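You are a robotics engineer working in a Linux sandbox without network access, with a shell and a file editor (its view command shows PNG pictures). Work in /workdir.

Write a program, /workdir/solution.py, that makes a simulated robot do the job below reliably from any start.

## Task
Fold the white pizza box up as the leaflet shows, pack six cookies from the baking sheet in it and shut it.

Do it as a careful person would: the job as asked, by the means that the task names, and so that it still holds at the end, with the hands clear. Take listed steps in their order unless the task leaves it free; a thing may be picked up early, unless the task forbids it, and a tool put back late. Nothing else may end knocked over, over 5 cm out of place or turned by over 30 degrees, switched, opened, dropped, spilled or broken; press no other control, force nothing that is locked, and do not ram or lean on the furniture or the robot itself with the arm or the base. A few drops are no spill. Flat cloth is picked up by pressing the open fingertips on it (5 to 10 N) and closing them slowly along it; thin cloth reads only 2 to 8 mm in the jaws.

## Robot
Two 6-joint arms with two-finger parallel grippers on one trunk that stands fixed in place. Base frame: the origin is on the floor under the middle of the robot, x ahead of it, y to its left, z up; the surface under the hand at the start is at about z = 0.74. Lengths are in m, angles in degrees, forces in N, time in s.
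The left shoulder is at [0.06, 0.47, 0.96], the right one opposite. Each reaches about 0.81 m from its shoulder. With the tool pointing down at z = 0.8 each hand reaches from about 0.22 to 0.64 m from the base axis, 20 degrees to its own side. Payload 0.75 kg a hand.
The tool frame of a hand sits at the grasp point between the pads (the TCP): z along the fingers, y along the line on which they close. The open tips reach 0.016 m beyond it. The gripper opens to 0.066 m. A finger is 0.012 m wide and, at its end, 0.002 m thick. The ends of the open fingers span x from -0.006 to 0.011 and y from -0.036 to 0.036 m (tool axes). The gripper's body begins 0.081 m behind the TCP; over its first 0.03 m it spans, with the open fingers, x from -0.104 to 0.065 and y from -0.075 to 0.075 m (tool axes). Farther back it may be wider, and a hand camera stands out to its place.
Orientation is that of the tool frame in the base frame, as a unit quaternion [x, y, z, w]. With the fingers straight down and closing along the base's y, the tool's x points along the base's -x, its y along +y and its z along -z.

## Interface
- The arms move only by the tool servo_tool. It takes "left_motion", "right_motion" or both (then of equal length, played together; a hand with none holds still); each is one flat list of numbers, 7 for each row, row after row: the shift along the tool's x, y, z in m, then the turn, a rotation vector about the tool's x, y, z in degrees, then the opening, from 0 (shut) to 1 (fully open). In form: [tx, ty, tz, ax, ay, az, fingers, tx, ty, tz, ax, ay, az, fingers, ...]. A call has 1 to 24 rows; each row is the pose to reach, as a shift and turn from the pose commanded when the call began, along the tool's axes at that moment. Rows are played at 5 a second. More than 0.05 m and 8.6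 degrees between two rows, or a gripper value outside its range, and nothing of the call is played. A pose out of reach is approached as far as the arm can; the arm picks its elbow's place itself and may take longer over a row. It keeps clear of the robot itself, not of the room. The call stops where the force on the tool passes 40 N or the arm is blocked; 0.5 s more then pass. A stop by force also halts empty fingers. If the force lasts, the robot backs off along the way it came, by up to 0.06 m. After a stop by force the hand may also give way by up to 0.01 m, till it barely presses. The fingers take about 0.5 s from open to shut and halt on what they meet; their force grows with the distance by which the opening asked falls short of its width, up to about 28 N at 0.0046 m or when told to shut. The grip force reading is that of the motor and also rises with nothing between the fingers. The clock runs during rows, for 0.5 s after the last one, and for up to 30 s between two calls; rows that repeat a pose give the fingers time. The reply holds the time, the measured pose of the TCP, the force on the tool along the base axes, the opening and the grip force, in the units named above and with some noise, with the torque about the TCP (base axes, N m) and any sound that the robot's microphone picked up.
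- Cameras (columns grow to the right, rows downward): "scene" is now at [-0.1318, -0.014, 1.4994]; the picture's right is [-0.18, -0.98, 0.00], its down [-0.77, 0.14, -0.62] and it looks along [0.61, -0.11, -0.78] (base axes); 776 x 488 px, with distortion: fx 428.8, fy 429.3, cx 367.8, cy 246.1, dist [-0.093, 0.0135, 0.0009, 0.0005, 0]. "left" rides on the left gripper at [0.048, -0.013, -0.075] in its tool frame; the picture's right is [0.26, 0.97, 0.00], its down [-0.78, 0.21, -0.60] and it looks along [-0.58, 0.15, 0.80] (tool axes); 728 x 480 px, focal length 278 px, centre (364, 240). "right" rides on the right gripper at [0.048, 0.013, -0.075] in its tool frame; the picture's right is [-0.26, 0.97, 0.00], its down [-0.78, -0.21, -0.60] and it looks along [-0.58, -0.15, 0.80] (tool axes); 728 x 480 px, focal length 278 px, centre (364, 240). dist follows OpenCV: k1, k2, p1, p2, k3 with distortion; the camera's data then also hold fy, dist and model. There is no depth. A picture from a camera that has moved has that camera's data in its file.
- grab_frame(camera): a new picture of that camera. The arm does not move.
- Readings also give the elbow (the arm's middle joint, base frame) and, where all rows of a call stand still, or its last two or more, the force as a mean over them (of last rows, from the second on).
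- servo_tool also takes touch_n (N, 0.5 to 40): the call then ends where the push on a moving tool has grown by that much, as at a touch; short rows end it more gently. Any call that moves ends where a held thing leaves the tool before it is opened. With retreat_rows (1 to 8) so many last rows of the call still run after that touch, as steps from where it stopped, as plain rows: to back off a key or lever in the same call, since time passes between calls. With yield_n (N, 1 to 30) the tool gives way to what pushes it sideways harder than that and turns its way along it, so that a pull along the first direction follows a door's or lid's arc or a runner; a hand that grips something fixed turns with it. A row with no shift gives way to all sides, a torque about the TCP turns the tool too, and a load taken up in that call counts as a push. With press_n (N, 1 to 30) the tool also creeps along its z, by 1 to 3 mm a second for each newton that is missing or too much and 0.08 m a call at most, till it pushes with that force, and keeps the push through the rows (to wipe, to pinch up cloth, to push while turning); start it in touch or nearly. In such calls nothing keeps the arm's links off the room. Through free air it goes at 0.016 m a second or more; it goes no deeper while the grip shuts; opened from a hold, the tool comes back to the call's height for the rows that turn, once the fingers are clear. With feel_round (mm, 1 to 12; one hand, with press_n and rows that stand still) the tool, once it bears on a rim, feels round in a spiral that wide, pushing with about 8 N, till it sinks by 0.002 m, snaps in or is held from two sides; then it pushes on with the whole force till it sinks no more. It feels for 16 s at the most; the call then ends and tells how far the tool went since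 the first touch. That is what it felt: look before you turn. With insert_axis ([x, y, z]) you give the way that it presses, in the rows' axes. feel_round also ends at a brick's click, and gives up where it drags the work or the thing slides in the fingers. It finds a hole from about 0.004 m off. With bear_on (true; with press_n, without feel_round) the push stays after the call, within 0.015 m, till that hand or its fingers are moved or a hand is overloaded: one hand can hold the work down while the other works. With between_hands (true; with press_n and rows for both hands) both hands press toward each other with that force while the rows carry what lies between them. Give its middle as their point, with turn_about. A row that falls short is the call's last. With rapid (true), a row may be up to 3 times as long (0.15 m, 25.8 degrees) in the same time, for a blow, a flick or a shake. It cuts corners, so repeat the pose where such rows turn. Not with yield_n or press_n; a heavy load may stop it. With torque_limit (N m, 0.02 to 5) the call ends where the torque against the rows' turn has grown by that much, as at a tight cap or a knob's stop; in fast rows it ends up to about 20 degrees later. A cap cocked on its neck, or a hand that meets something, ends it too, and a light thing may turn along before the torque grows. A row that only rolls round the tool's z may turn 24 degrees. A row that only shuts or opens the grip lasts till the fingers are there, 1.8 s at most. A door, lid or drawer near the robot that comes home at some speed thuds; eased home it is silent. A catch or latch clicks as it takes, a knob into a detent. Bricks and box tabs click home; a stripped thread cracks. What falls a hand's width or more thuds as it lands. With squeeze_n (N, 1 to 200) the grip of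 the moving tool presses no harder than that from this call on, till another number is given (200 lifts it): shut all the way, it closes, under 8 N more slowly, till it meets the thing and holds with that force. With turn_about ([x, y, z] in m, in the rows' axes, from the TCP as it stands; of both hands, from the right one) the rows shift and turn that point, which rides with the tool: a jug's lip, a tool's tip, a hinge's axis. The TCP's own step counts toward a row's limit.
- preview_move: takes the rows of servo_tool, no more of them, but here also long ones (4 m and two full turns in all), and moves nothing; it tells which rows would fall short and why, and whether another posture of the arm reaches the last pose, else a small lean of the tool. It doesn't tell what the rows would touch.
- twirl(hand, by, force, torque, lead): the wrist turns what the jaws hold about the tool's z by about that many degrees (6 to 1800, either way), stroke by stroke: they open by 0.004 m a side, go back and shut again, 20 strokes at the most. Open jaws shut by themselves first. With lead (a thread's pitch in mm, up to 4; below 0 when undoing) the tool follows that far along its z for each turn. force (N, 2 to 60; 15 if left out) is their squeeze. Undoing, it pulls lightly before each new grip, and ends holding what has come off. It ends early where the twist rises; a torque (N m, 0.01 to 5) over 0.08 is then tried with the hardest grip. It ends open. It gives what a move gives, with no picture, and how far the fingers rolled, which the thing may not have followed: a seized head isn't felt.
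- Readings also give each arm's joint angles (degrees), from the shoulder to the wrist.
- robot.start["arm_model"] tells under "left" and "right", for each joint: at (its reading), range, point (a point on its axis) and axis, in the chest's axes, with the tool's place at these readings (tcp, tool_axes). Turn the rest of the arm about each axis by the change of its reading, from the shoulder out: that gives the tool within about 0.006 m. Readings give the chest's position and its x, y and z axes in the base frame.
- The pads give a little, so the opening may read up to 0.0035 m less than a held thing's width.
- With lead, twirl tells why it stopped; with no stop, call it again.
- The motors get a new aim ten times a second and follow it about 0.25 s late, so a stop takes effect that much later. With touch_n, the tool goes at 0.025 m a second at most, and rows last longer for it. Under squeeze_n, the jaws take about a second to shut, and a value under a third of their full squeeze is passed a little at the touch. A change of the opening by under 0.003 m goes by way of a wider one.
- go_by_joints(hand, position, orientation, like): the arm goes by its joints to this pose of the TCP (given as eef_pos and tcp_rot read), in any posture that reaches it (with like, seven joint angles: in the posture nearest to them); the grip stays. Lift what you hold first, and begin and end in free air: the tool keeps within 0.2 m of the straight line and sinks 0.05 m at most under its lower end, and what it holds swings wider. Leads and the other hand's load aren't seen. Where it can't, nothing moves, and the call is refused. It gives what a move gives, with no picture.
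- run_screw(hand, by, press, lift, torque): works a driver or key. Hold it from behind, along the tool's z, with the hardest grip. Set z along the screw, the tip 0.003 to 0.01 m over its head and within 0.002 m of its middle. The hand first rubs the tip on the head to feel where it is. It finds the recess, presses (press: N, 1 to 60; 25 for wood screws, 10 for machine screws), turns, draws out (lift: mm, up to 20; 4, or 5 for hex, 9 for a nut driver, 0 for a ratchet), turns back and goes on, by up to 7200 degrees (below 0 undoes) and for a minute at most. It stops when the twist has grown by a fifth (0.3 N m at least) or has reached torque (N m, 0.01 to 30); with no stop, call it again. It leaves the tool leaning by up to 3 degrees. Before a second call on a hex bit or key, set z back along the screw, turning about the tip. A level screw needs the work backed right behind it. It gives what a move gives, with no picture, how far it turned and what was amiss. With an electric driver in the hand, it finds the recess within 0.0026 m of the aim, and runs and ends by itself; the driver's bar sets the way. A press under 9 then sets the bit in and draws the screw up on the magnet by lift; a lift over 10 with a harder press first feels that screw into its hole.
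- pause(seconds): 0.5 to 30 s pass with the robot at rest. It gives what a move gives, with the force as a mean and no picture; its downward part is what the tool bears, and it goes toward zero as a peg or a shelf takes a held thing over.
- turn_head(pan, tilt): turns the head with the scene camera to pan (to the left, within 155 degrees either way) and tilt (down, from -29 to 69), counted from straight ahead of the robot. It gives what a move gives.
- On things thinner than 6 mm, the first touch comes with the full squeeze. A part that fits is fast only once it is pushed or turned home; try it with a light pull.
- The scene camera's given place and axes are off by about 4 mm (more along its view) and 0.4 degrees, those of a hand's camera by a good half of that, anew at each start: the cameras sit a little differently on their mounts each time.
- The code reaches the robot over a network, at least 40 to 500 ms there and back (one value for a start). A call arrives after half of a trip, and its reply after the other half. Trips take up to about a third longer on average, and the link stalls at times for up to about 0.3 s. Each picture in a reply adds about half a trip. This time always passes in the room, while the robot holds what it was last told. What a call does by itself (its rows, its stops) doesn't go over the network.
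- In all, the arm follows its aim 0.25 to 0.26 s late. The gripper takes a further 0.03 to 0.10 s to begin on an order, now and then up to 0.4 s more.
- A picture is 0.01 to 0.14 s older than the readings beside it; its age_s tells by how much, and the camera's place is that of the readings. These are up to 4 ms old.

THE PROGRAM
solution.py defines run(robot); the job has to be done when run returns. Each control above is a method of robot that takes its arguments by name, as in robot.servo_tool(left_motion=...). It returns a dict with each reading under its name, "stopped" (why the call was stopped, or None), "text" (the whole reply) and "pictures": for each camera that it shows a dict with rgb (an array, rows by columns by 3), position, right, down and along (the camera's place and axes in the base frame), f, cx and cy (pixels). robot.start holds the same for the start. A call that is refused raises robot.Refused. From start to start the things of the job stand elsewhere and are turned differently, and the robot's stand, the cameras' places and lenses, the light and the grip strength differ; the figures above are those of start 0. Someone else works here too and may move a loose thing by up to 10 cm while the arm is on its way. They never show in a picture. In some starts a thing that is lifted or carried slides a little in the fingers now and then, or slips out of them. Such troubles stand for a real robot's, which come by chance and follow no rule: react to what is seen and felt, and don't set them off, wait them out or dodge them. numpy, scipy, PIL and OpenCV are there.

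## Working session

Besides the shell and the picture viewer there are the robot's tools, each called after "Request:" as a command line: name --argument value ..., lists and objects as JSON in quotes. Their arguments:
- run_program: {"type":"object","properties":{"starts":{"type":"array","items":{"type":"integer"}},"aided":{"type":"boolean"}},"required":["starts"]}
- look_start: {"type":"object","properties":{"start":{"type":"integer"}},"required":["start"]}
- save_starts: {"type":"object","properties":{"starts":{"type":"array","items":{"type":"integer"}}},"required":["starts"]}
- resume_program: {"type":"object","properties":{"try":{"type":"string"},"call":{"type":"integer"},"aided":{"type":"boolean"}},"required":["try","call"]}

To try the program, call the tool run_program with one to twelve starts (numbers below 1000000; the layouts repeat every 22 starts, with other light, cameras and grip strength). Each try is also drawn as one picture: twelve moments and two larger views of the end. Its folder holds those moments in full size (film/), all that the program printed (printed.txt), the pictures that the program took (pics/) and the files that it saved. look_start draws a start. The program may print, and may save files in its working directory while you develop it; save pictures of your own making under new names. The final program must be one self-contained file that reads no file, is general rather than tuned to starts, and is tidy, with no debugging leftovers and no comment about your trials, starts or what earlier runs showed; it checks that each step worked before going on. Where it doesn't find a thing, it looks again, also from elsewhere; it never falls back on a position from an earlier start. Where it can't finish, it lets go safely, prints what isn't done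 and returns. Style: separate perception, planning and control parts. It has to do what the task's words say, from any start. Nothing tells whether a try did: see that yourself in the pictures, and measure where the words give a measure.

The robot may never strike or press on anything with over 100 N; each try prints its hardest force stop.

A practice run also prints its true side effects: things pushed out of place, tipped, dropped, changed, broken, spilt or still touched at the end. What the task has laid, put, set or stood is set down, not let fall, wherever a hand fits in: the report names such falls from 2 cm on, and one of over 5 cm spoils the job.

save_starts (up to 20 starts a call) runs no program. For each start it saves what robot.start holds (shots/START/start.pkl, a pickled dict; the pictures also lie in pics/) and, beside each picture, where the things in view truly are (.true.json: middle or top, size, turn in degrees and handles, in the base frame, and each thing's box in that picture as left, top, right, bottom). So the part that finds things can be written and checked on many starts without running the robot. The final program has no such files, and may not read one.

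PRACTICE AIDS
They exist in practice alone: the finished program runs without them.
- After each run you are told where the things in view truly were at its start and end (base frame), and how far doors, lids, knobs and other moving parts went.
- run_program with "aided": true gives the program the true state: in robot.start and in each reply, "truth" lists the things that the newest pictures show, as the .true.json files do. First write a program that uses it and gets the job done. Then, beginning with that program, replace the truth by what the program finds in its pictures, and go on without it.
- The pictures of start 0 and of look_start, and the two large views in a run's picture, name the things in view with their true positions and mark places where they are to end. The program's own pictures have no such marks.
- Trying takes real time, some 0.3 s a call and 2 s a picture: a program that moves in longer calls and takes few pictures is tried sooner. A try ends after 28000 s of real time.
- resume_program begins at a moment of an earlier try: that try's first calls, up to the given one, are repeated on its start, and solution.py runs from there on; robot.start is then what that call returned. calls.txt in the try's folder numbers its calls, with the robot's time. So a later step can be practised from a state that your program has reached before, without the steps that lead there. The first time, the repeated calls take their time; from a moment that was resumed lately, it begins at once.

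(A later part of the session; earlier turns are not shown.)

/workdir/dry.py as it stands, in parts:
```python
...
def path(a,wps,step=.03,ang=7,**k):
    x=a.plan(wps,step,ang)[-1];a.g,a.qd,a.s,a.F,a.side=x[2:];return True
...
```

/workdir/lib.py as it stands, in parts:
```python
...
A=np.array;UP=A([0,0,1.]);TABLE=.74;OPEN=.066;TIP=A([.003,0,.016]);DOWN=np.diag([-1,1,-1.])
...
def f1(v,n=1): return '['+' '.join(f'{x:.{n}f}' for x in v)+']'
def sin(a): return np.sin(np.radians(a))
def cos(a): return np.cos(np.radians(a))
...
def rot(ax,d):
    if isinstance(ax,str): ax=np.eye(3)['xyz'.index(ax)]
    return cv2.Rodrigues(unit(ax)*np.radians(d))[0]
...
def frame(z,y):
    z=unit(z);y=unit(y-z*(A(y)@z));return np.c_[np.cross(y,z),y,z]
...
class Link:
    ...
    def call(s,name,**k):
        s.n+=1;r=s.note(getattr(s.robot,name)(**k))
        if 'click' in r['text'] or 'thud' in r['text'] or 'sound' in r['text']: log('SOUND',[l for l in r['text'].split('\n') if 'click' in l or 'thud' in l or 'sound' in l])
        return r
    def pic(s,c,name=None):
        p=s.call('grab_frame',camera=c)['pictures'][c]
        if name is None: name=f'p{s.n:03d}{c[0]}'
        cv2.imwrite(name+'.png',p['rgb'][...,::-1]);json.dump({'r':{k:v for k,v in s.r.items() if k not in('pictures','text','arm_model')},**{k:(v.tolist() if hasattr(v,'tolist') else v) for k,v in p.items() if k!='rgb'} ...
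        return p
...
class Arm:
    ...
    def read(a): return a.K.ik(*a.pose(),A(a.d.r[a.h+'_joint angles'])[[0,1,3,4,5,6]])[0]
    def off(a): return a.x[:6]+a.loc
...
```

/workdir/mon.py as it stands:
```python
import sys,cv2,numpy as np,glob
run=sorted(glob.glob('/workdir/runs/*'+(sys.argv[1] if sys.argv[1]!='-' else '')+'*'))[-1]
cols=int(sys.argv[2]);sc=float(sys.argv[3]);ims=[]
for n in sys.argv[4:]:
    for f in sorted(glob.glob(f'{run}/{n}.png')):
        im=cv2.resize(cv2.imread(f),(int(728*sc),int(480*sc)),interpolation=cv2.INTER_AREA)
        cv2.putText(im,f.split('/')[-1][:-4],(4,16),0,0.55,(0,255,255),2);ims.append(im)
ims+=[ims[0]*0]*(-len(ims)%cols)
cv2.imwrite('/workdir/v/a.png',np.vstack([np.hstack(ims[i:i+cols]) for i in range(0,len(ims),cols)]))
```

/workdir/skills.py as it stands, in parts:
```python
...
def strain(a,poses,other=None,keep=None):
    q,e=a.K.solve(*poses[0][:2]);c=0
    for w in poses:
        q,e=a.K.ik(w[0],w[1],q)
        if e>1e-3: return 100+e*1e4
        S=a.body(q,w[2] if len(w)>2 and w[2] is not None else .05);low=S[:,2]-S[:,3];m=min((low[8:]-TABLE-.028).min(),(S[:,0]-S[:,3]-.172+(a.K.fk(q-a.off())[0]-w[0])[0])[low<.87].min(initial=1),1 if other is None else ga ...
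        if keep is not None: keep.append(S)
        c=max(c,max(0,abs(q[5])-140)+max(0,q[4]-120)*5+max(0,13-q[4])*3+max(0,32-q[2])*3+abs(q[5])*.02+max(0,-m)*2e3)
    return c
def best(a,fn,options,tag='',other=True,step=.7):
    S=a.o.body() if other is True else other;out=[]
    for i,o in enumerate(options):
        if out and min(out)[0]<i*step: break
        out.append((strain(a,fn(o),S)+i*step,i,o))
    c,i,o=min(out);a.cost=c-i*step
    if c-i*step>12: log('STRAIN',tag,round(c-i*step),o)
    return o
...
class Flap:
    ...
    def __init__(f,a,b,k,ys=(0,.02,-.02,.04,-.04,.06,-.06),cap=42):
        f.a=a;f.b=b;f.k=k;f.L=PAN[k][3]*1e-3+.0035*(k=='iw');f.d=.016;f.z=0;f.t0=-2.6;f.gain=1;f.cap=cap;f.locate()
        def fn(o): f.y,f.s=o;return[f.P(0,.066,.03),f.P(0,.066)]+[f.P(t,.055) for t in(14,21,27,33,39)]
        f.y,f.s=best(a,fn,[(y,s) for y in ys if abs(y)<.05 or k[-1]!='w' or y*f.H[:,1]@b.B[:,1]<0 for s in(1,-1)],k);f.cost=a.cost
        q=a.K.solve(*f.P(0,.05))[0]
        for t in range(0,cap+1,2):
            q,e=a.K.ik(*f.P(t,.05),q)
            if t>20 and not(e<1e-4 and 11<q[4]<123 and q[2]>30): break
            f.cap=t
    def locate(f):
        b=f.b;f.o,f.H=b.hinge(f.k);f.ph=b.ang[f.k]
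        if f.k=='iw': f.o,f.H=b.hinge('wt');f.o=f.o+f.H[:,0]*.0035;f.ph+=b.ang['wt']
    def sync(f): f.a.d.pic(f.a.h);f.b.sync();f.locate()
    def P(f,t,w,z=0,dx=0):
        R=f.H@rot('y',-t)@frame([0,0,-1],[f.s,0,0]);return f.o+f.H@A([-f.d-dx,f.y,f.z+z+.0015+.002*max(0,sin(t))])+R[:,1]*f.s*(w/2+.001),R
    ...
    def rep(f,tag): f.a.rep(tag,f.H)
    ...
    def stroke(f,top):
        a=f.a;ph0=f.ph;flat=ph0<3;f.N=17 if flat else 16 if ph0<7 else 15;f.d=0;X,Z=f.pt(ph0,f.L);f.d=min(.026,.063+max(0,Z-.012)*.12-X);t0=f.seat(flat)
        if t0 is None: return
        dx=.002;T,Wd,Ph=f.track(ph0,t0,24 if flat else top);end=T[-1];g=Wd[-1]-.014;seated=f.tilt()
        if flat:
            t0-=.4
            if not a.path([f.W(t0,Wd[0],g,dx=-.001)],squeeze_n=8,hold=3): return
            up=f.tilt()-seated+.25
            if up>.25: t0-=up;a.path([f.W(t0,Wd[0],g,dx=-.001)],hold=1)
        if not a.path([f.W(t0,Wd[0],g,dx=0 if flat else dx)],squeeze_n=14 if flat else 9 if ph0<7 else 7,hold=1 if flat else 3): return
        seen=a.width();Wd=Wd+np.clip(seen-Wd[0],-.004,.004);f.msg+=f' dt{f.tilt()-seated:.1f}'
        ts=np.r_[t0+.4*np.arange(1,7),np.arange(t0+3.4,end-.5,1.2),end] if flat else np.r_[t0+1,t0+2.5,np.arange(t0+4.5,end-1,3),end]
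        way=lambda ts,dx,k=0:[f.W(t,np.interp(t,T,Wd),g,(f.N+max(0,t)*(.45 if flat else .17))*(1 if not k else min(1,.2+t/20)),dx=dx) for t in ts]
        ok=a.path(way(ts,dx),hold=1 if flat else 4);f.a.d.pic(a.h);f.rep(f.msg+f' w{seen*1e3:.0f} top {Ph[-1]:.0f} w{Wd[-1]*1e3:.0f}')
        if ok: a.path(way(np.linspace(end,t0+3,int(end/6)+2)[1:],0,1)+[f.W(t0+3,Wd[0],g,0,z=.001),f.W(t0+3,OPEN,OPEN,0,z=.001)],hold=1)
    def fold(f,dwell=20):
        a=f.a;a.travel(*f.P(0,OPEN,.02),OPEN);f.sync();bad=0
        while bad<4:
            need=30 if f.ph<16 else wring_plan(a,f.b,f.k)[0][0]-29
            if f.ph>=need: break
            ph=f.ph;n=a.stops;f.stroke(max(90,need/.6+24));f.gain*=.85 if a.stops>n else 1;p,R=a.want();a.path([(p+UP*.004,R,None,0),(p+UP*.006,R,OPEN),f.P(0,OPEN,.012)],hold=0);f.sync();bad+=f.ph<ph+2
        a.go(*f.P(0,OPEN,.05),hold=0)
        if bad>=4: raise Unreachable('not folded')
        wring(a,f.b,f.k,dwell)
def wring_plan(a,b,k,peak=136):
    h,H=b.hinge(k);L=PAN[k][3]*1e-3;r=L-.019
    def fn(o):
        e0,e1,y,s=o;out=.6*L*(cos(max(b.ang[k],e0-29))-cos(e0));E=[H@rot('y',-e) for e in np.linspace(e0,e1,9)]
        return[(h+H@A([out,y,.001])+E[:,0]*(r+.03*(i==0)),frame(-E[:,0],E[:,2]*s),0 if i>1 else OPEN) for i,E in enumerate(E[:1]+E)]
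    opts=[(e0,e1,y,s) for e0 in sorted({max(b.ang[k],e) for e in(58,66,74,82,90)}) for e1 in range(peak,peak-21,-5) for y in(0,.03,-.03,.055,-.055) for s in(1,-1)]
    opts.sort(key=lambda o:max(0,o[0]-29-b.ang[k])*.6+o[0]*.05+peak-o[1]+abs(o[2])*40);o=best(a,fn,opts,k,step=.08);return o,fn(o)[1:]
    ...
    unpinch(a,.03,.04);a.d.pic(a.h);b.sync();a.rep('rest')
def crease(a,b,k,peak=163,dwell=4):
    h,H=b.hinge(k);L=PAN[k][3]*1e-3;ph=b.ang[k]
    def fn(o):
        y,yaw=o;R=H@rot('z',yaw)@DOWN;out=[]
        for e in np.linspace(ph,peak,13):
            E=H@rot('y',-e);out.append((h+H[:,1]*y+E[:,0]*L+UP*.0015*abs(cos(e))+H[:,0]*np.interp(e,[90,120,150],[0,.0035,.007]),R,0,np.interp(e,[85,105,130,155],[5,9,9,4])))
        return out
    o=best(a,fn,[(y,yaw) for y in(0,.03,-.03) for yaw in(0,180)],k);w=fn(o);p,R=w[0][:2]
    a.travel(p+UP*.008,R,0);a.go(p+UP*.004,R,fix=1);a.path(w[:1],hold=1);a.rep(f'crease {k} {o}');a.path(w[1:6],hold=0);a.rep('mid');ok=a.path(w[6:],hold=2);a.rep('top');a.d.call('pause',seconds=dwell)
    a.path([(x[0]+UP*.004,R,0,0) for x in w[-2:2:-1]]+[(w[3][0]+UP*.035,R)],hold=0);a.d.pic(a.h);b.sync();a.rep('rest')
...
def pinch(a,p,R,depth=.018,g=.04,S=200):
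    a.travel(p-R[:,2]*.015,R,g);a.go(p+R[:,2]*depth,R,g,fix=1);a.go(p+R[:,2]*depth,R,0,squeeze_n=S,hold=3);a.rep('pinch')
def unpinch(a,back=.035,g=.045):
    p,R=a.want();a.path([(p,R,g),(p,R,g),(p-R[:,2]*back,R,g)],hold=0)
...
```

Request:
run_program --starts '[6,0,13]' --aided true

```text
start 6: the program ran to its end; ended at 144 s after 93 calls; force stops 0; side effects: none; picture: runs/048_start6/film.png
truly, at the start (base frame, m): white pizza box middle [0.374, -0.221, 0.741], turned 175.0 degrees; cookie middle [0.397, 0.12, 0.753], turned -47.0 degrees; white pizza box inside top [0.374, -0.223, 0.743], turned 175.0 degrees; cookie middle [0.32, 0.142, 0.753], turned -97.0 degrees; cookie middle [0.343, 0.221, 0.753], turned 3.0 degrees; cookie middle [0.297, 0.064, 0.753], turned 163.0 degrees; cookie middle [0.373, 0.041, 0.753], turned -147.0 degrees; cookie middle [0.42, 0.198, 0.753], turned 53.0 degrees; baking sheet middle [0.358, 0.131, 0.742], turned -17.0 degrees; stand pillar middle [0.516, 0.252, 0.789], turned -90.0 degrees; stand pillar middle [0.568, 0.252, 0.789], turned -90.0 degrees; pink ice cream ball middle [0.526, 0.34, 0.771], turned -20.0 degrees; wafer roll middle [0.616, 0.252, 0.783], turned -90.0 degrees; white pizza box inner wall middle [0.391, -0.042, 0.741], turned to 0.0 degrees (shut 90.0, open 0.0); white pizza box wall top middle [0.388, -0.068, 0.741], turned to -0.0 degrees (shut 90.0, open 0.0); white pizza box right front ear middle [0.266, -0.083, 0.741], turned to -0.0 degrees (shut 90.0, open 0.0)
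truly, at the end (base frame, m): white pizza box middle [0.312, -0.217, 0.741], turned 176.0 degrees; cookie middle [0.397, 0.12, 0.753], turned -47.0 degrees; white pizza box inside top [0.311, -0.219, 0.743], turned 176.0 degrees; cookie middle [0.32, 0.142, 0.753], turned -97.0 degrees; cookie middle [0.343, 0.221, 0.753], turned 3.0 degrees; cookie middle [0.297, 0.064, 0.753], turned 163.0 degrees; cookie middle [0.373, 0.041, 0.753], turned -147.0 degrees; cookie middle [0.42, 0.198, 0.753], turned 53.0 degrees; white pizza box right front ear middle [0.2, -0.082, 0.742], turned to 0.1 degrees (shut 90.0, open 0.0); white pizza box right side middle [0.191, -0.209, 0.742], turned to 0.2 degrees (shut 90.0, open 0.0); white pizza box front wall middle [0.32, -0.092, 0.742], turned to 0.1 degrees (shut 90.0, open 0.0); white pizza box wall top middle [0.322, -0.064, 0.742], turned to 0.3 degrees (shut 90.0, open 0.0); white pizza box inner wall middle [0.324, -0.038, 0.742], turned to 0.0 degrees (shut 90.0, open 0.0); white pizza box right back ear middle [0.183, -0.334, 0.742], turned to 0.1 degrees (shut 90.0, open 0.0); white pizza box left front ear middle [0.438, -0.098, 0.753], turned to -0.0 degrees (shut 90.0, open 0.0); white pizza box back wall middle [0.303, -0.343, 0.741], turned to 0.0 degrees (shut 90.0, open 0.0)
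truly, parts that move: white pizza box inner wall turns from 90 (shut) to 0 (open) degrees: 0 at the start, 0 to 0.1 on the way, 0 at the end; white pizza box wall top turns from 90 (shut) to 0 (open) degrees: -0 at the start, -0 to 0.4 on the way, 0.3 at the end; white pizza box right front ear turns from 90 (shut) to 0 (open) degrees: -0 at the start, -0 to 0.1 on the way, 0.1 at the end; white pizza box front wall turns from 90 (shut) to 0 (open) degrees: -0 at the start, -0.1 to 0.5 on the way, 0.1 at the end; white pizza box right side turns from 90 (shut) to 0 (open) degrees: 0 at the start, 0 to 0.2 on the way, 0.2 at the end; white pizza box left side turns from 90 (shut) to 0 (open) degrees: 0 at the start, 0 to 76.5 on the way, 29.4 at the end; white pizza box left front ear turns from 90 (shut) to 0 (open) degrees: -0 at the start, -0 to -0 on the way, -0 at the end; white pizza box back wall turns from 90 (shut) to 0 (open) degrees: -0 at the start, -0 to 0.4 on the way, 0 at the end

start 0: the program ran to its end; ended at 243 s after 127 calls; force stops 1, the hardest at 43 N; side effects: none; picture: runs/048_start0/film.png
truly, at the start (base frame, m): white pizza box middle [0.443, -0.223, 0.741], turned -161.0 degrees; cookie middle [0.407, 0.16, 0.753], turned -161.0 degrees; white pizza box inside top [0.443, -0.225, 0.743], turned -161.0 degrees; cookie middle [0.338, 0.068, 0.753], turned 149.0 degrees; cookie middle [0.489, 0.172, 0.753], turned -61.0 degrees; cookie middle [0.501, 0.093, 0.753], turned -11.0 degrees; cookie middle [0.419, 0.081, 0.753], turned -111.0 degrees; cookie middle [0.326, 0.148, 0.753], turned 99.0 degrees; white pizza box right front ear middle [0.288, -0.142, 0.741], turned to -0.0 degrees (shut 90.0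, open 0.0); white pizza box front wall middle [0.402, -0.104, 0.741], turned to -0.0 degrees (shut 90.0, open 0.0); white pizza box wall top middle [0.393, -0.078, 0.741], turned to -0.0 degrees (shut 90.0, open 0.0); white pizza box inner wall middle [0.385, -0.053, 0.741], turned to 0.0 degrees (shut 90.0, open 0.0); white pizza box right side middle [0.329, -0.262, 0.741], turned to 0.0 degrees (shut 90.0, open 0.0); baking sheet middle [0.413, 0.12, 0.742], turned -81.0 degrees; white pizza box left front ear middle [0.516, -0.064, 0.741], turned to -0.0 degrees (shut 90.0, open 0.0); white pizza box left side middle [0.557, -0.184, 0.741], turned to 0.0 degrees (shut 90.0, open 0.0)
truly, at the end (base frame, m): white pizza box middle [0.373, -0.223, 0.742], turned -180.0 degrees; cookie middle [0.407, 0.16, 0.753], turned -161.0 degrees; white pizza box inside top [0.373, -0.224, 0.743], turned -180.0 degrees; cookie middle [0.338, 0.068, 0.753], turned 149.0 degrees; cookie middle [0.489, 0.172, 0.753], turned -61.0 degrees; cookie middle [0.501, 0.093, 0.753], turned -11.0 degrees; cookie middle [0.419, 0.081, 0.753], turned -111.0 degrees; cookie middle [0.326, 0.148, 0.753], turned 99.0 degrees; white pizza box right side middle [0.267, -0.223, 0.764], turned to 68.2 degrees (shut 90.0, open 0.0); white pizza box right front ear middle [0.266, -0.096, 0.764], turned to -1.0 degrees (shut 90.0, open 0.0); white pizza box right back ear middle [0.267, -0.348, 0.764], turned to -1.2 degrees (shut 90.0, open 0.0); white pizza box front wall middle [0.372, -0.097, 0.742], turned to 0.1 degrees (shut 90.0, open 0.0); white pizza box back wall middle [0.373, -0.348, 0.742], turned to -0.0 degrees (shut 90.0, open 0.0); white pizza box wall top middle [0.372, -0.07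, 0.742], turned to 0.2 degrees (shut 90.0, open 0.0); white pizza box left side middle [0.473, -0.222, 0.765], turned to 81.8 degrees (shut 90.0, open 0.0); white pizza box inner wall middle [0.372, -0.043, 0.742], turned to -0.0 degrees (shut 90.0, open 0.0)
truly, parts that move: white pizza box right front ear turns from 90 (shut) to 0 (open) degrees: -0 at the start, -1.4 to -0 on the way, -1 at the end; white pizza box front wall turns from 90 (shut) to 0 (open) degrees: -0 at the start, -0.1 to 0.5 on the way, 0.1 at the end; white pizza box wall top turns from 90 (shut) to 0 (open) degrees: -0 at the start, -0 to 0.4 on the way, 0.2 at the end; white pizza box inner wall turns from 90 (shut) to 0 (open) degrees: 0 at the start, 0 to 0 on the way, -0 at the end; white pizza box right side turns from 90 (shut) to 0 (open) degrees: 0 at the start, 0 to 129.5 on the way, 68.2 at the end; white pizza box left front ear turns from 90 (shut) to 0 (open) degrees: -0 at the start, -4.7 to 0.2 on the way, -1 at the end; white pizza box left side turns from 90 (shut) to 0 (open) degrees: 0 at the start, 0 to 137.7 on the way, 81.8 at the end; white pizza box back wall turns from 90 (shut) to 0 (open) degrees: -0 at the start, -0.1 to 0.2 on the way, -0 at the end

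start 13: the program ran to its end; ended at 285 s after 157 calls; force stops 2, the hardest at 48 N; side effects: none; picture: runs/048_start13/film.png
truly, at the start (base frame, m): white pizza box middle [0.356, -0.199, 0.741], turned -148.0 degrees; cookie middle [0.478, 0.12, 0.753], turned -20.0 degrees; white pizza box inside top [0.357, -0.201, 0.743], turned -148.0 degrees; cookie middle [0.478, 0.2, 0.753], turned -70.0 degrees; cookie middle [0.396, 0.2, 0.753], turned -170.0 degrees; cookie middle [0.314, 0.12, 0.753], turned 140.0 degrees; cookie middle [0.314, 0.2, 0.753], turned 90.0 degrees; cookie middle [0.396, 0.12, 0.753], turned -120.0 degrees; baking sheet middle [0.396, 0.16, 0.742], turned -90.0 degrees; stand pillar middle [0.516, 0.352, 0.789], turned -90.0 degrees; white pizza box front wall middle [0.29, -0.092, 0.741], turned to -0.0 degrees (shut 90.0, open 0.0); white pizza box wall top middle [0.276, -0.069, 0.741], turned to 0.0 degrees (shut 90.0, open 0.0); white pizza box inner wall middle [0.262, -0.046, 0.741], turned to 0.0 degrees (shut 90.0, open 0.0); white pizza box left front ear middle [0.392, -0.027, 0.741], turned to -0.0 degrees (shut 90.0, open 0.0); white pizza box left side middle [0.459, -0.136, 0.741], turned to 0.0 degrees (shut 90.0, open 0.0); stand pillar middle [0.568, 0.352, 0.789], turned -90.0 degrees
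truly, at the end (base frame, m): white pizza box middle [0.356, -0.2, 0.742], turned -179.0 degrees; cookie middle [0.478, 0.12, 0.753], turned -20.0 degrees; white pizza box inside top [0.356, -0.202, 0.743], turned -179.0 degrees; cookie middle [0.478, 0.2, 0.753], turned -70.0 degrees; cookie middle [0.396, 0.2, 0.753], turned -170.0 degrees; cookie middle [0.314, 0.12, 0.753], turned 140.0 degrees; cookie middle [0.314, 0.2, 0.753], turned 90.0 degrees; cookie middle [0.396, 0.12, 0.753], turned -120.0 degrees; white pizza box right side middle [0.256, -0.201, 0.765], turned to 80.9 degrees (shut 90.0, open 0.0); white pizza box right back ear middle [0.257, -0.327, 0.765], turned to -1.3 degrees (shut 90.0, open 0.0); white pizza box right front ear middle [0.253, -0.074, 0.765], turned to -1.2 degrees (shut 90.0, open 0.0); white pizza box back wall middle [0.358, -0.326, 0.741], turned to -0.0 degrees (shut 90.0, open 0.0); white pizza box front wall middle [0.354, -0.074, 0.742], turned to 0.0 degrees (shut 90.0, open 0.0); white pizza box wall top middle [0.354, -0.047, 0.742], turned to 0.2 degrees (shut 90.0, open 0.0); white pizza box left side middle [0.469, -0.198, 0.759], turned to 47.0 degrees (shut 90.0, open 0.0); white pizza box inner wall middle [0.353, -0.02, 0.742], turned to -0.0 degrees (shut 90.0, open 0.0)
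truly, parts that move: white pizza box front wall turns from 90 (shut) to 0 (open) degrees: -0 at the start, -0.1 to 1 on the way, 0 at the end; white pizza box wall top turns from 90 (shut) to 0 (open) degrees: 0 at the start, 0 to 0.4 on the way, 0.2 at the end; white pizza box inner wall turns from 90 (shut) to 0 (open) degrees: 0 at the start, 0 to 0 on the way, -0 at the end; white pizza box left front ear turns from 90 (shut) to 0 (open) degrees: -0 at the start, -0 to -0 on the way, 0 at the end; white pizza box left side turns from 90 (shut) to 0 (open) degrees: 0 at the start, 0 to 93.7 on the way, 47 at the end; white pizza box right side turns from 90 (shut) to 0 (open) degrees: 0 at the start, 0 to 135.9 on the way, 80.9 at the end; white pizza box back wall turns from 90 (shut) to 0 (open) degrees: -0 at the start, -0 to 0.1 on the way, -0 at the end; white pizza box right back ear turns from 90 (shut) to 0 (open) degrees: 0 at the start, -2.2 to 0.4 on the way, -1.3 at the end
```

```bash
cd /workdir; ./lg 048_start6 | cut -c1-160
```

```text
== /workdir/runs/048_start6
35 ls 0 t-2.6 z-0.1 sh[0.4 0.9] F[20 21 20] N17 dt-0.1 w58 top 24 w57 r F [6 3 25] w 56.9 13 box[378 -219] 174 ls=23
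45 ls 6 t-2.3 z-0.2 sh[0.4 -0.1] F[19 23] N16 dt0.2 w60 top 62 w53 r F [5 3 18] w 44.8 8 box[362 -221] 175 ls=46
55 ls 19 t-1.6 z-0.3 sh[0.2 0.1] F[16 19] N15 dt0.1 w59 top 77 w48 r F [3 2 18] w 46.6 5 box[365 -220] 175 ls=76
STOP row 18 right the held thing left the tool; 
65 wring ls [58 136] (-0.03, 1) r F [0 0 -2] w 0.1 26 box[331 -217] 175 ls=35
67 rest r F [2 2 -3] w 39.9 0 box[330 -217] 175 ls=30
74 carried r F [0 0 -3] w 60.0 0 box[312 -217] 176 ls=29
STRAIN rs 97 (-0.06, 1)
SHORT right hand out of reach, approached as far as the arm can: row 13 (row 13: the arm would meet the robot's body; short by 0.036 m and 1.0 degrees)
SHORT right hand out of reach, approached as far as the arm can: row 1 (row 1: the arm would meet the robot's body; short by 0.025 m and 1.0 degrees)
SHORT right hand out of reach, approached as far as the arm can: row 1 (row 1: the arm would meet the robot's body; short by 0.031 m and 1.0 degrees)
SHORT right hand out of reach, approached as far as the arm can: row 3 (row 3: the arm would meet the robot's body; short by 0.021 m and 1.0 degrees)
SHORT right hand out of reach, approached as far as the arm can: row 1 (row 1: the arm would meet the robot's body; short by 0.028 m and 1.0 degrees)
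SHORT right hand out of reach, approached as far as the arm can: row 1 (row 1: the arm would meet the robot's body; short by 0.024 m and 1.0 degrees)
SHORT right hand out of reach, approached as far as the arm can: row 3 (row 3: the arm would meet the robot's body; short by 0.021 m and 1.0 degrees)
SHORT right hand out of reach, approached as far as the arm can: row 1 (row 1: the arm would meet the robot's body; short by 0.029 m and 1.0 degrees)
SHORT right hand out of reach, approached as far as the arm can: row 1 (row 1: the arm would meet the robot's body; short by 0.025 m and 1.0 degrees)
SHORT right hand out of reach, approached as far as the arm can: row 3 (row 3: the arm would meet the robot's body; short by 0.023 m and 1.0 degrees)
SHORT right hand out of reach, approached as far as the arm can: row 1 (row 1: the arm would meet the robot's body; short by 0.028 m and 1.0 degrees)
SHORT right hand out of reach, approached as far as the arm can: row 1 (row 1: the arm would meet the robot's body; short by 0.026 m and 1.0 degrees)
SHORT right hand out of reach, approached as far as the arm can: row 3 (row 3: the arm would meet the robot's body; short by 0.018 m and 1.0 degrees)
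SHORT right hand out of reach, approached as far as the arm can: row 1 (row 1: the arm would meet the robot's body; short by 0.02 m and 2.0 degrees)
lib.Unreachable: not folded
```

```bash
cd /workdir; (./lg 048_start0; ./lg 048_start13) | cut -c1-150; ls runs/048_start6/p0[56]*.png; python3 mon.py 048_start6 3 0.55 p055r p058r p065r p067r
```

```text
== /workdir/runs/048_start0
35 rs 0 t-2.7 z0.2 sh[1.0 0.8] F[20 29 20] N17 dt-0.2 w58 top 24 w57 r F [10 3 26] w 57.3 14 box[441 -223] -161 rs=24
45 rs 6 t-2.4 z-0.2 sh[-0.1 -0.1] F[20 21] N16 dt0.3 w59 top 62 w52 r F [6 1 24] w 51.0 8 box[449 -220] -162 rs=60
55 rs 22 t-1.7 z-0.0 sh[0.1 0.1] F[14 21] N15 dt0.4 w60 top 82 w47 r F [5 1 22] w 45.2 6 box[459 -217] -163 rs=82
65 wring rs [58 136] (0, -1) r F [2 0 23] w 4.7 28 box[480 -214] -164 rs=107
STOP row 3 right the force on the tool passed i
69 rest r F [-8 -5 2] w 39.8 0 box[467 -217] -164 rs=68
76 carried r F [-0 -0 -4] w 59.7 0 box[342 -220] 180 rs=68
87 ls 0 t-3.2 z-0.2 sh[0.5 0.7] F[17 18 18] N17 dt-0.2 w59 top 24 w58 r F [9 4 22] w 57.5 12 box[344 -220] 179 ls=24 rs=68
97 ls 5 t-2.9 z0.2 sh[1.0 0.9] F[19 23] N16 dt0.4 w61 top 62 w54 r F [8 2 17] w 46.1 8 box[338 -220] 179 ls=49 rs=68
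107 ls 20 t-2.2 z0.1 sh[-0.0 -0.0] F[18 22] N15 dt0.2 w61 top 81 w49 r F [5 0 19] w 45.3 6 box[337 -220] 179 ls=82 rs=68
117 wring ls [58 136] (0, 1) r F [-3 -1 11] w 1.8 28 box[349 -213] 178 ls=137 lfe=-2 lbe=-2 rs=67
121 rest r F [0 0 -3] w 39.7 0 box[347 -215] 178 ls=82 rs=67
127 carried r F [-1 0 -2] w 60.4 0 box[373 -223] -180 rs=68 ls=82
lib.Unreachable: sides
== /workdir/runs/048_start13
34 ls 0 t-2.9 z-0.3 sh[0.4 0.8] F[18 18] N17 dt-0.2 w59 top 24 w58 r F [11 4 25] w 56.4 12 box[355 -201] -149 ls=23
43 ls 5 t-2.6 z-0.0 sh[-0.0 0.4] F[17 20] N16 dt0.3 w60 top 62 w53 r F [10 3 19] w 53.1 6 box[355 -197] -150 ls=57
53 ls 21 t-1.9 z0.0 sh[0.9 0.5] F[19 25] N15 dt0.7 w62 top 81 w49 r F [9 3 18] w 44.6 5 box[353 -198] -151 ls=86
SHORT right hand out of reach, approached as far as the arm can: row 2 (row 2: the arm can't take that pose from this posture; short by 0.007 m and 2.
63 wring ls [74 136] (0.03, 1) r F [1 0 24] w 5.7 30 box[342 -206] -150 ls=84
STOP row 3 right the force on the tool passed i
67 rest r F [2 2 -2] w 39.7 0 box[342 -206] -150 ls=48
74 carried r F [1 1 -3] w 60.4 0 box[425 -176] -178 ls=48
STOP row 2 right the force on the tool passed i
95 rs 0 t-3.2 z0.0 sh[0.9 0.8] F[18 23] N14 dt-0.2 w56 top 24 w56 r F [4 3 19] w 45.1 0 box[419 -171] -177 ls=48
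106 rs 1 t-2.8 z0.4 sh[1.0 0.8] F[28 21 18] N14 dt-0.1 w57 top 24 w56 r F [9 7 27] w 55.5 14 box[411 -169] -176 rs=24 ls=47
116 rs 6 t-2.5 z-0.2 sh[0.1 0.6] F[18 24] N14 dt0.0 w59 top 63 w52 r F [7 7 26] w 52.2 6 box[418 -169] -177 rs=63 ls=47
126 rs 23 t-1.8 z-0.0 sh[0.2 0.1] F[14 17] N13 dt0.0 w58 top 84 w44 r F [6 6 24] w 43.8 5 box[423 -167] -177 rs=86 ls=47
136 rs 33 t-1.8 z-0.3 sh[0.1 0.1] F[21 25] N13 dt-0.1 w44 top 98 w35 r F [4 5 21] w 23.4 0 box[431 -166] -178 rs=114 ls=47
146 wring rs [66 136] (0, -1) r F [-5 -5 6] w 1.9 30 box[431 -160] -178 rs=135 ls=47
150 rest r F [-0 1 -3] w 40.0 0 box[431 -159] -179 rs=81 ls=47
157 carried r F [0 0 -4] w 59.9 0 box[356 -200] -179 rs=81 ls=47
lib.Unreachable: sides
runs/048_start6/p055r.png
runs/048_start6/p058r.png
runs/048_start6/p065r.png
runs/048_start6/p067r.png
```

View /workdir/v/a.png

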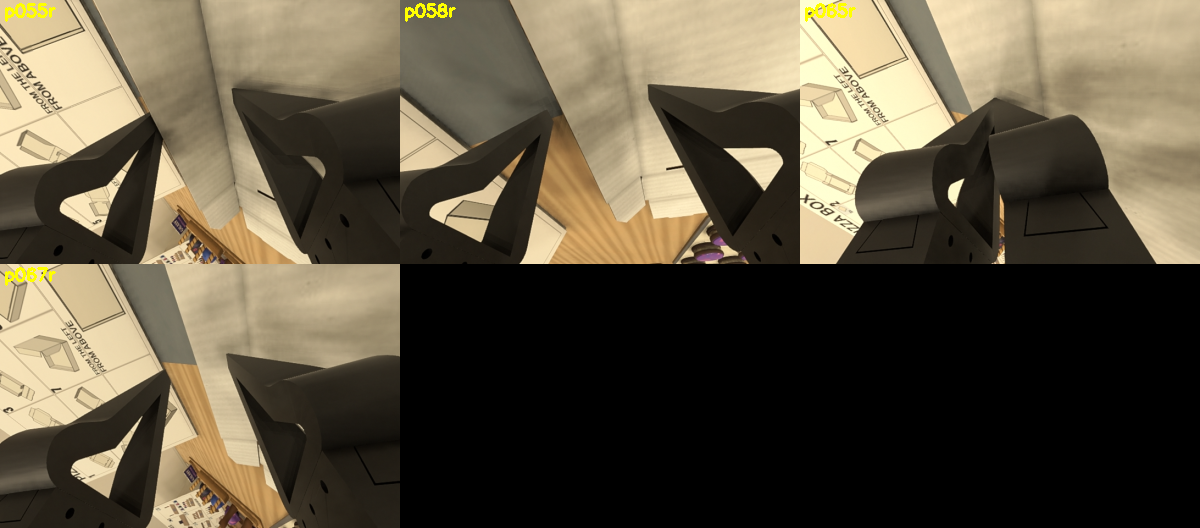

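```bash
cd /workdir; python3 - <<'E'
s=open('skills.py').read()
s=s.replace("max(0,13-q[4])*3+","max(0,16-q[4]+a.off()[4])*3+").replace("11<q[4]<123","14<q[4]-a.off()[4]<123")
s=s.replace("need=30 if f.ph<16 else wring_plan(a,f.b,f.k)[0][0]-29","need=50 if f.ph<48 else max(50,wring_plan(a,f.b,f.k)[0][0]-17)").replace("f.stroke(max(90,need/.6+24))","f.stroke(95 if f.ph<12 else 125)")
i=s.index("    def fn(o):\n        e0,e1,y,s=o");j=s.index("def crease(")
s=s[:i]+'''    def fn(o):
        e0,e1,y,s=o;ph=max(b.ang[k],e0-17);out=.6*L*(cos(ph)-cos(e0));es=np.r_[e0,e0,np.linspace(e0,e1,9)[1:]]
        zs=[L*(sin(ph)-sin(e0))]*2+[.001]+[.002]*7;E=[H@rot('y',-e) for e in es]
        return[(h+H@A([out,y,z])+E[:,0]*(r+.03*(i==0)),frame(-E[:,0],E[:,2]*s),0 if i>1 else .046) for i,(E,z) in enumerate(zip(E,zs))]
    opts=[(e0,e1,y,s) for e0 in sorted({max(b.ang[k],e) for e in(58,66,74,82,90)}) for e1 in range(peak,peak-21,-5) for y in(0,.03,-.03,.055,-.055) for s in(1,-1)]
    opts.sort(key=lambda o:max(0,o[0]-17-b.ang[k])*.8+o[0]*.15+peak-o[1]+abs(o[2])*40);o=best(a,fn,opts,k,step=.08);return o,fn(o)[1:]
def wring(a,b,k,dwell):
    o,w=wring_plan(a,b,k);p,R,g=w[0];ph=b.ang[k]
    pinch(a,p-R[:,2]*.015,R,.015,g);ok=a.path(w[1:],step=.012,ang=6,hold=2);a.d.pic(a.h);a.rep(f'wring {k} {ph:.0f} {f1(o[:2],0)} {o[2:]}')
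    if ok: a.d.call('pause',seconds=dwell);a.path([(*x[:2],0) for x,e in zip(w[::-1],np.linspace(o[1],o[0],9)) if e>.6*o[1]],hold=0)
    unpinch(a,.03,.04);a.d.pic(a.h);b.sync();a.rep('rest')
'''+s[j:]
s=s.replace("        wring(a,f.b,f.k,dwell)\n","        for i in range(2):\n            if f.b.ang[f.k]<74: wring(a,f.b,f.k,dwell)\n")
# last stroke: may close fully on the flap
s=s.replace("end=T[-1];g=Wd[-1]-.014;seated","end=T[-1];g=max(Wd[-1]-.014,.012);seated")
open('skills.py','w').write(s)
E
(python3 dry.py 6 > /tmp/d1 2>&1 &  python3 dry.py 0 13 > /tmp/d2 2>&1; wait); cat /tmp/d1 /tmp/d2| grep -v '^touch\|^calib\|^  ' | cut -c1-150
```

```text
== 6
#front
nt call last):
lib.Unreachable: not folded

== 0
#front
== 13
#front
```

Request:
run_program --starts '[6,0,13]' --aided true

```text
start 6: the program ran to its end; ended at 469 s after 244 calls; force stops 1, the hardest at 40 N; side effects: none; picture: runs/049_start6/film.png
truly, at the start (base frame, m): white pizza box middle [0.374, -0.221, 0.741], turned 175.0 degrees; cookie middle [0.397, 0.12, 0.753], turned -47.0 degrees; white pizza box inside top [0.374, -0.223, 0.743], turned 175.0 degrees; cookie middle [0.32, 0.142, 0.753], turned -97.0 degrees; cookie middle [0.343, 0.221, 0.753], turned 3.0 degrees; cookie middle [0.297, 0.064, 0.753], turned 163.0 degrees; cookie middle [0.373, 0.041, 0.753], turned -147.0 degrees; cookie middle [0.42, 0.198, 0.753], turned 53.0 degrees; baking sheet middle [0.358, 0.131, 0.742], turned -17.0 degrees; stand pillar middle [0.516, 0.252, 0.789], turned -90.0 degrees; stand pillar middle [0.568, 0.252, 0.789], turned -90.0 degrees; pink ice cream ball middle [0.526, 0.34, 0.771], turned -20.0 degrees; wafer roll middle [0.616, 0.252, 0.783],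 turned -90.0 degrees; white pizza box inner wall middle [0.391, -0.042, 0.741], turned to 0.0 degrees (shut 90.0, open 0.0); white pizza box wall top middle [0.388, -0.068, 0.741], turned to -0.0 degrees (shut 90.0, open 0.0); white pizza box right front ear middle [0.266, -0.083, 0.741], turned to -0.0 degrees (shut 90.0, open 0.0)
truly, at the end (base frame, m): white pizza box middle [0.389, -0.156, 0.741], turned 178.0 degrees; cookie middle [0.397, 0.12, 0.753], turned -47.0 degrees; white pizza box inside top [0.388, -0.158, 0.743], turned 178.0 degrees; cookie middle [0.32, 0.142, 0.753], turned -97.0 degrees; cookie middle [0.343, 0.221, 0.753], turned 3.0 degrees; cookie middle [0.297, 0.064, 0.753], turned 163.0 degrees; cookie middle [0.379, 0.014, 0.753], turned -149.0 degrees; cookie middle [0.42, 0.198, 0.753], turned 53.0 degrees; white pizza box lid middle [0.382, -0.403, 0.741], turned to -0.0 degrees (shut 90.0, open 0.0); white pizza box back wall middle [0.385, -0.282, 0.741], turned to 0.0 degrees (shut 90.0, open 0.0); white pizza box left back ear middle [0.463, -0.26, 0.772], turned to 83.8 degrees (shut 90.0, open 0.0); white pizza box right back ear middle [0.309, -0.251, 0.772], turned to 92.5 degrees (shut 90.0, open 0.0); white pizza box left lid wing middle [0.493, -0.409, 0.742], turned to 0.4 degrees (shut 90.0, open 0.0); white pizza box right lid wing middle [0.271, -0.403, 0.742], turned to 0.3 degrees (shut 90.0, open 0.0); white pizza box lid flap middle [0.379, -0.519, 0.742], turned to 0.0 degrees (shut 90.0, open 0.0); white pizza box left side middle [0.492, -0.159, 0.765], turned to 74.2 degrees (shut 90.0, open 0.0)
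truly, parts that move: white pizza box inner wall turns from 90 (shut) to 0 (open) degrees: 0 at the start, 0 to 11.9 on the way, 1.4 at the end; white pizza box wall top turns from 90 (shut) to 0 (open) degrees: -0 at the start, -0.6 to 70.4 on the way, 35.3 at the end; white pizza box right front ear turns from 90 (shut) to 0 (open) degrees: -0 at the start, -0.2 to 160.7 on the way, 95.4 at the end; white pizza box front wall turns from 90 (shut) to 0 (open) degrees: -0 at the start, -0.7 to 103.4 on the way, 58.5 at the end; white pizza box right side turns from 90 (shut) to 0 (open) degrees: 0 at the start, 0 to 134.3 on the way, 74.4 at the end; white pizza box left side turns from 90 (shut) to 0 (open) degrees: 0 at the start, 0 to 135.6 on the way, 74.2 at the end; white pizza box left front ear turns from 90 (shut) to 0 (open) degrees: -0 at the start, -1.7 to 163.9 on the way, 97.5 at the end; white pizza box back wall turns from 90 (shut) to 0 (open) degrees: -0 at the start, -0.8 to 0.6 on the way, 0 at the end

start 0: the program ran to its end; ended at 474 s after 254 calls; force stops 1, the hardest at 40 N; side effects: none; picture: runs/049_start0/film.png
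truly, at the start (base frame, m): white pizza box middle [0.443, -0.223, 0.741], turned -161.0 degrees; cookie middle [0.407, 0.16, 0.753], turned -161.0 degrees; white pizza box inside top [0.443, -0.225, 0.743], turned -161.0 degrees; cookie middle [0.338, 0.068, 0.753], turned 149.0 degrees; cookie middle [0.489, 0.172, 0.753], turned -61.0 degrees; cookie middle [0.501, 0.093, 0.753], turned -11.0 degrees; cookie middle [0.419, 0.081, 0.753], turned -111.0 degrees; cookie middle [0.326, 0.148, 0.753], turned 99.0 degrees; white pizza box right front ear middle [0.288, -0.142, 0.741], turned to -0.0 degrees (shut 90.0, open 0.0); white pizza box front wall middle [0.402, -0.104, 0.741], turned to -0.0 degrees (shut 90.0, open 0.0); white pizza box wall top middle [0.393, -0.078, 0.741], turned to -0.0 degrees (shut 90.0, open 0.0); white pizza box inner wall middle [0.385, -0.053, 0.741], turned to 0.0 degrees (shut 90.0, open 0.0); white pizza box right side middle [0.329, -0.262, 0.741], turned to 0.0 degrees (shut 90.0, open 0.0); baking sheet middle [0.413, 0.12, 0.742], turned -81.0 degrees; white pizza box left front ear middle [0.516, -0.064, 0.741], turned to -0.0 degrees (shut 90.0, open 0.0); white pizza box left side middle [0.557, -0.184, 0.741], turned to 0.0 degrees (shut 90.0, open 0.0)
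truly, at the end (base frame, m): white pizza box middle [0.385, -0.146, 0.742], turned 179.0 degrees; cookie middle [0.407, 0.16, 0.753], turned -161.0 degrees; white pizza box inside top [0.385, -0.148, 0.743], turned 179.0 degrees; cookie middle [0.338, 0.068, 0.753], turned 149.0 degrees; cookie middle [0.489, 0.172, 0.753], turned -61.0 degrees; cookie middle [0.501, 0.093, 0.753], turned -11.0 degrees; cookie middle [0.419, 0.081, 0.753], turned -111.0 degrees; cookie middle [0.326, 0.148, 0.753], turned 99.0 degrees; white pizza box lid middle [0.379, -0.392, 0.741], turned to 0.0 degrees (shut 90.0, open 0.0); white pizza box back wall middle [0.382, -0.272, 0.742], turned to -0.0 degrees (shut 90.0, open 0.0); white pizza box left back ear middle [0.464, -0.249, 0.774], turned to 84.5 degrees (shut 90.0, open 0.0); white pizza box right back ear middle [0.301, -0.242, 0.774], turned to 89.7 degrees (shut 90.0, open 0.0); white pizza box left lid wing middle [0.49, -0.398, 0.742], turned to 0.4 degrees (shut 90.0, open 0.0); white pizza box right lid wing middle [0.268, -0.393, 0.742], turned to 0.1 degrees (shut 90.0, open 0.0); white pizza box lid flap middle [0.376, -0.508, 0.742], turned to 0.0 degrees (shut 90.0, open 0.0); white pizza box left side middle [0.492, -0.149, 0.764], turned to 65.9 degrees (shut 90.0, open 0.0)
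truly, parts that move: white pizza box right front ear turns from 90 (shut) to 0 (open) degrees: -0 at the start, -0.5 to 171.4 on the way, 99.9 at the end; white pizza box front wall turns from 90 (shut) to 0 (open) degrees: -0 at the start, -0.4 to 106.8 on the way, 58.9 at the end; white pizza box wall top turns from 90 (shut) to 0 (open) degrees: -0 at the start, -0.1 to 150.3 on the way, 83.9 at the end; white pizza box inner wall turns from 90 (shut) to 0 (open) degrees: 0 at the start, -4.2 to 10.5 on the way, 1.6 at the end; white pizza box right side turns from 90 (shut) to 0 (open) degrees: 0 at the start, 0 to 134.5 on the way, 65.9 at the end; white pizza box left front ear turns from 90 (shut) to 0 (open) degrees: -0 at the start, -0.4 to 164.7 on the way, 100.4 at the end; white pizza box left side turns from 90 (shut) to 0 (open) degrees: 0 at the start, 0 to 134.5 on the way, 65.9 at the end; white pizza box back wall turns from 90 (shut) to 0 (open) degrees: -0 at the start, -1.1 to 2.3 on the way, -0 at the end

start 13: the program ran to its end; ended at 67 s after 44 calls; force stops 0; side effects: none; picture: runs/049_start13/film.png
truly, at the start (base frame, m): white pizza box middle [0.356, -0.199, 0.741], turned -148.0 degrees; cookie middle [0.478, 0.12, 0.753], turned -20.0 degrees; white pizza box inside top [0.357, -0.201, 0.743], turned -148.0 degrees; cookie middle [0.478, 0.2, 0.753], turned -70.0 degrees; cookie middle [0.396, 0.2, 0.753], turned -170.0 degrees; cookie middle [0.314, 0.12, 0.753], turned 140.0 degrees; cookie middle [0.314, 0.2, 0.753], turned 90.0 degrees; cookie middle [0.396, 0.12, 0.753], turned -120.0 degrees; baking sheet middle [0.396, 0.16, 0.742], turned -90.0 degrees; stand pillar middle [0.516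, 0.352, 0.789], turned -90.0 degrees; white pizza box front wall middle [0.29, -0.092, 0.741], turned to -0.0 degrees (shut 90.0, open 0.0); white pizza box wall top middle [0.276, -0.069, 0.741], turned to 0.0 degrees (shut 90.0, open 0.0); white pizza box inner wall middle [0.262, -0.046, 0.741], turned to 0.0 degrees (shut 90.0, open 0.0); white pizza box left front ear middle [0.392, -0.027, 0.741], turned to -0.0 degrees (shut 90.0, open 0.0); white pizza box left side middle [0.459, -0.136, 0.741], turned to 0.0 degrees (shut 90.0, open 0.0); stand pillar middle [0.568, 0.352, 0.789], turned -90.0 degrees
truly, at the end (base frame, m): white pizza box middle [0.355, -0.196, 0.742], turned -148.0 degrees; cookie middle [0.478, 0.12, 0.753], turned -20.0 degrees; white pizza box inside top [0.356, -0.198, 0.743], turned -148.0 degrees; cookie middle [0.478, 0.2, 0.753], turned -70.0 degrees; cookie middle [0.396, 0.2, 0.753], turned -170.0 degrees; cookie middle [0.314, 0.12, 0.753], turned 140.0 degrees; cookie middle [0.314, 0.2, 0.753], turned 90.0 degrees; cookie middle [0.396, 0.12, 0.753], turned -120.0 degrees; white pizza box right side middle [0.253, -0.26, 0.742], turned to 0.0 degrees (shut 90.0, open 0.0); white pizza box right back ear middle [0.318, -0.366, 0.742], turned to 0.1 degrees (shut 90.0, open 0.0); white pizza box right front ear middle [0.186, -0.151, 0.742], turned to 0.0 degrees (shut 90.0, open 0.0); white pizza box back wall middle [0.421, -0.303, 0.742], turned to -0.0 degrees (shut 90.0, open 0.0); white pizza box front wall middle [0.289, -0.089, 0.742], turned to -0.0 degrees (shut 90.0, open 0.0); white pizza box wall top middle [0.275, -0.066, 0.742], turned to 0.5 degrees (shut 90.0, open 0.0); white pizza box inner wall middle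 [0.261, -0.043, 0.742], turned to -0.0 degrees (shut 90.0, open 0.0); white pizza box left side middle [0.458, -0.133, 0.742], turned to 0.0 degrees (shut 90.0, open 0.0)
truly, parts that move: white pizza box front wall turns from 90 (shut) to 0 (open) degrees: -0 at the start, -0.1 to -0 on the way, -0 at the end; white pizza box wall top turns from 90 (shut) to 0 (open) degrees: 0 at the start, 0 to 0.5 on the way, 0.5 at the end; white pizza box inner wall turns from 90 (shut) to 0 (open) degrees: 0 at the start, 0 to 0 on the way, -0 at the end; white pizza box left front ear turns from 90 (shut) to 0 (open) degrees: -0 at the start, -0 to -0 on the way, 0 at the end; white pizza box left side turns from 90 (shut) to 0 (open) degrees: 0 at the start, 0 to 0 on the way, 0 at the end; white pizza box right side turns from 90 (shut) to 0 (open) degrees: 0 at the start, 0 to 0 on the way, 0 at the end; white pizza box back wall turns from 90 (shut) to 0 (open) degrees: -0 at the start, -0 to 0.1 on the way, -0 at the end; white pizza box right back ear turns from 90 (shut) to 0 (open) degrees: 0 at the start, 0 to 0.1 on the way, 0.1 at the end
```

```bash
cd /workdir; ./lg 049_start6 | grep -v 'carried\| rest r' | sed -E 's/ t-[0-9.]+ z.* N[0-9]+//' | cut -c1-150
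```

```text
== /workdir/runs/049_start6
35 ls 0 dt-0.1 w57 top 24 w56 r F [10 4 22] w 54.6 13 box[376 -219] 174 ls=23
45 ls 5 dt0.2 w59 top 62 w52 r F [7 4 18] w 50.6 6 box[367 -220] 175 ls=58
55 ls 21 dt-0.1 w58 top 82 w46 r F [6 3 17] w 44.0 7 box[365 -220] 175 ls=79
65 ls 31 dt0.2 w57 top 101 w35 r F [2 3 14] w 21.9 0 box[359 -220] 175 ls=119
75 wring ls 64 [64 136] (0, 1) r F [0 1 2] w 1.7 33 box[371 -216 743] 173 t1 ls=135
96 rs 1 dt0.1 w61 top 24 w60 r F [9 4 26] w 59.4 13 box[433 -226] -179 rs=25 ls=81
106 rs 6 dt0.3 w62 top 63 w55 r F [6 2 21] w 51.4 6 box[441 -225] 180 rs=62 ls=80
115 rs 23 dt0.5 w61 top 84 w47 r F [1 -1 20] w 44.6 5 box[450 -224] 178 rs=88 ls=80
125 rs 34 dt0.1 w51 top 108 w30 r F [5 0 18] w 19.0 0 box[462 -226] 177 rs=119 ls=80
134 wring rs 63 [63 136] (0, -1) r F [-5 -2 1] w 1.7 33 box[468 -231 743] 175 t1 rs=134 ls=80
149 pin l F [-6 8 19] w 0.1 24 box[385 -223] -180
156 ear lbe 1 r F [-2 -2 1] w 2.0 19 box[385 -223] 180 lbe=164 ls=84
167 ear rbe 1 r F [2 -4 -1] w 2.4 13 box[387 -224] -179 rbe=162 rs=88
179 ear lfe -1 r F [-4 -2 3] w 2.3 14 box[388 -224] -179 lfe=164 ls=86 lbe=84 rs=80
189 ear rfe -1 r F [4 2 -2] w 1.8 18 box[385 -227] 176 rfe=161 rs=84 rbe=92 lfe=82 ls=81
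#front
208 lifted r F [1 -0 -4] w 1.7 33 box[386 -227 763] 179 t9 rbe=92 rs=77 rfe=79 lbe=84 ls=81
211 slipped (96, 44, 0.04, 1) l F [-3 4 2] w 65.9 0 box[386 -226 763] 178 t10 rbe=92 rs=77 rfe=79 lfe=82
214 half l F [-3 6 -1] w 65.9 0 box[388 -230 744] 178 t1 rbe=92 rs=86 iw=7 wt=8 rfe=81 fw=35 lfe=82
216 raised l F [-4 9 1] w 65.9 0 box[387 -229 744] 179 t1 rbe=92 rs=87 iw=6 wt=7 rfe=89 fw=87 lfe=89
220 front rest l F [4 -4 -3] w 65.8 0 box[387 -156] 178 rbe=92 rs=80 rfe=89 fw=42 lfe=89
224 pin r F [-6 -6 28] w 0.0 22 box[387 -156] 178 rbe=92 lbe=84 rs=80 ls=80 rfe=89
228 roll (4, 0.05, 1) l F [-4 6 2] w 43.9 0 box[388 -156] 178 iw=4 wt=6 rfe=97 fw=92 rbe=92 lbe=84 rs=80
230 roll (4, 0.05, 1) l F [-3 7 6] w 43.9 0 box[388 -156] 178 wt=43 iw=12 fw=103 rfe=149 rbe=92 lbe=84 rs=72
232 roll (4, 0.05, 1) l F [-4 14 19] w 34.6 0 box[388 -156] 178 wt=55 iw=11 fw=103 rfe=146 rbe=92 lbe=84 rs=72
234 roll (4, 0.05, 1) l F [-4 13 31] w 24.6 4 box[388 -156] 178 wt=59 iw=10 rfe=149 fw=103 rbe=92 lbe=84 rs=72
236 roll (4, 0.05, 1) l F [-4 8 38] w 11.1 7 box[388 -156] 178 wt=70 iw=2 rfe=150 fw=100 rbe=92 lbe=84 rs=73
STOP row 1 left the force on the tool passed i
238 shut l F [-1 3 5] w 11.3 0 box[388 -156] 178 wt=65 iw=6 rfe=137 fw=98 rbe=92 lbe=84 rs=74
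240 front done l F [0 -2 -2] w 40.2 0 box[388 -156] 178 rbe=92 lbe=84 wt=35 rfe=95 rs=74 ls=74
244 #tray r F [1 -1 -4] w 0.0 22 box[389 -156] 178 lbe=84 rbe=92 ls=74
```

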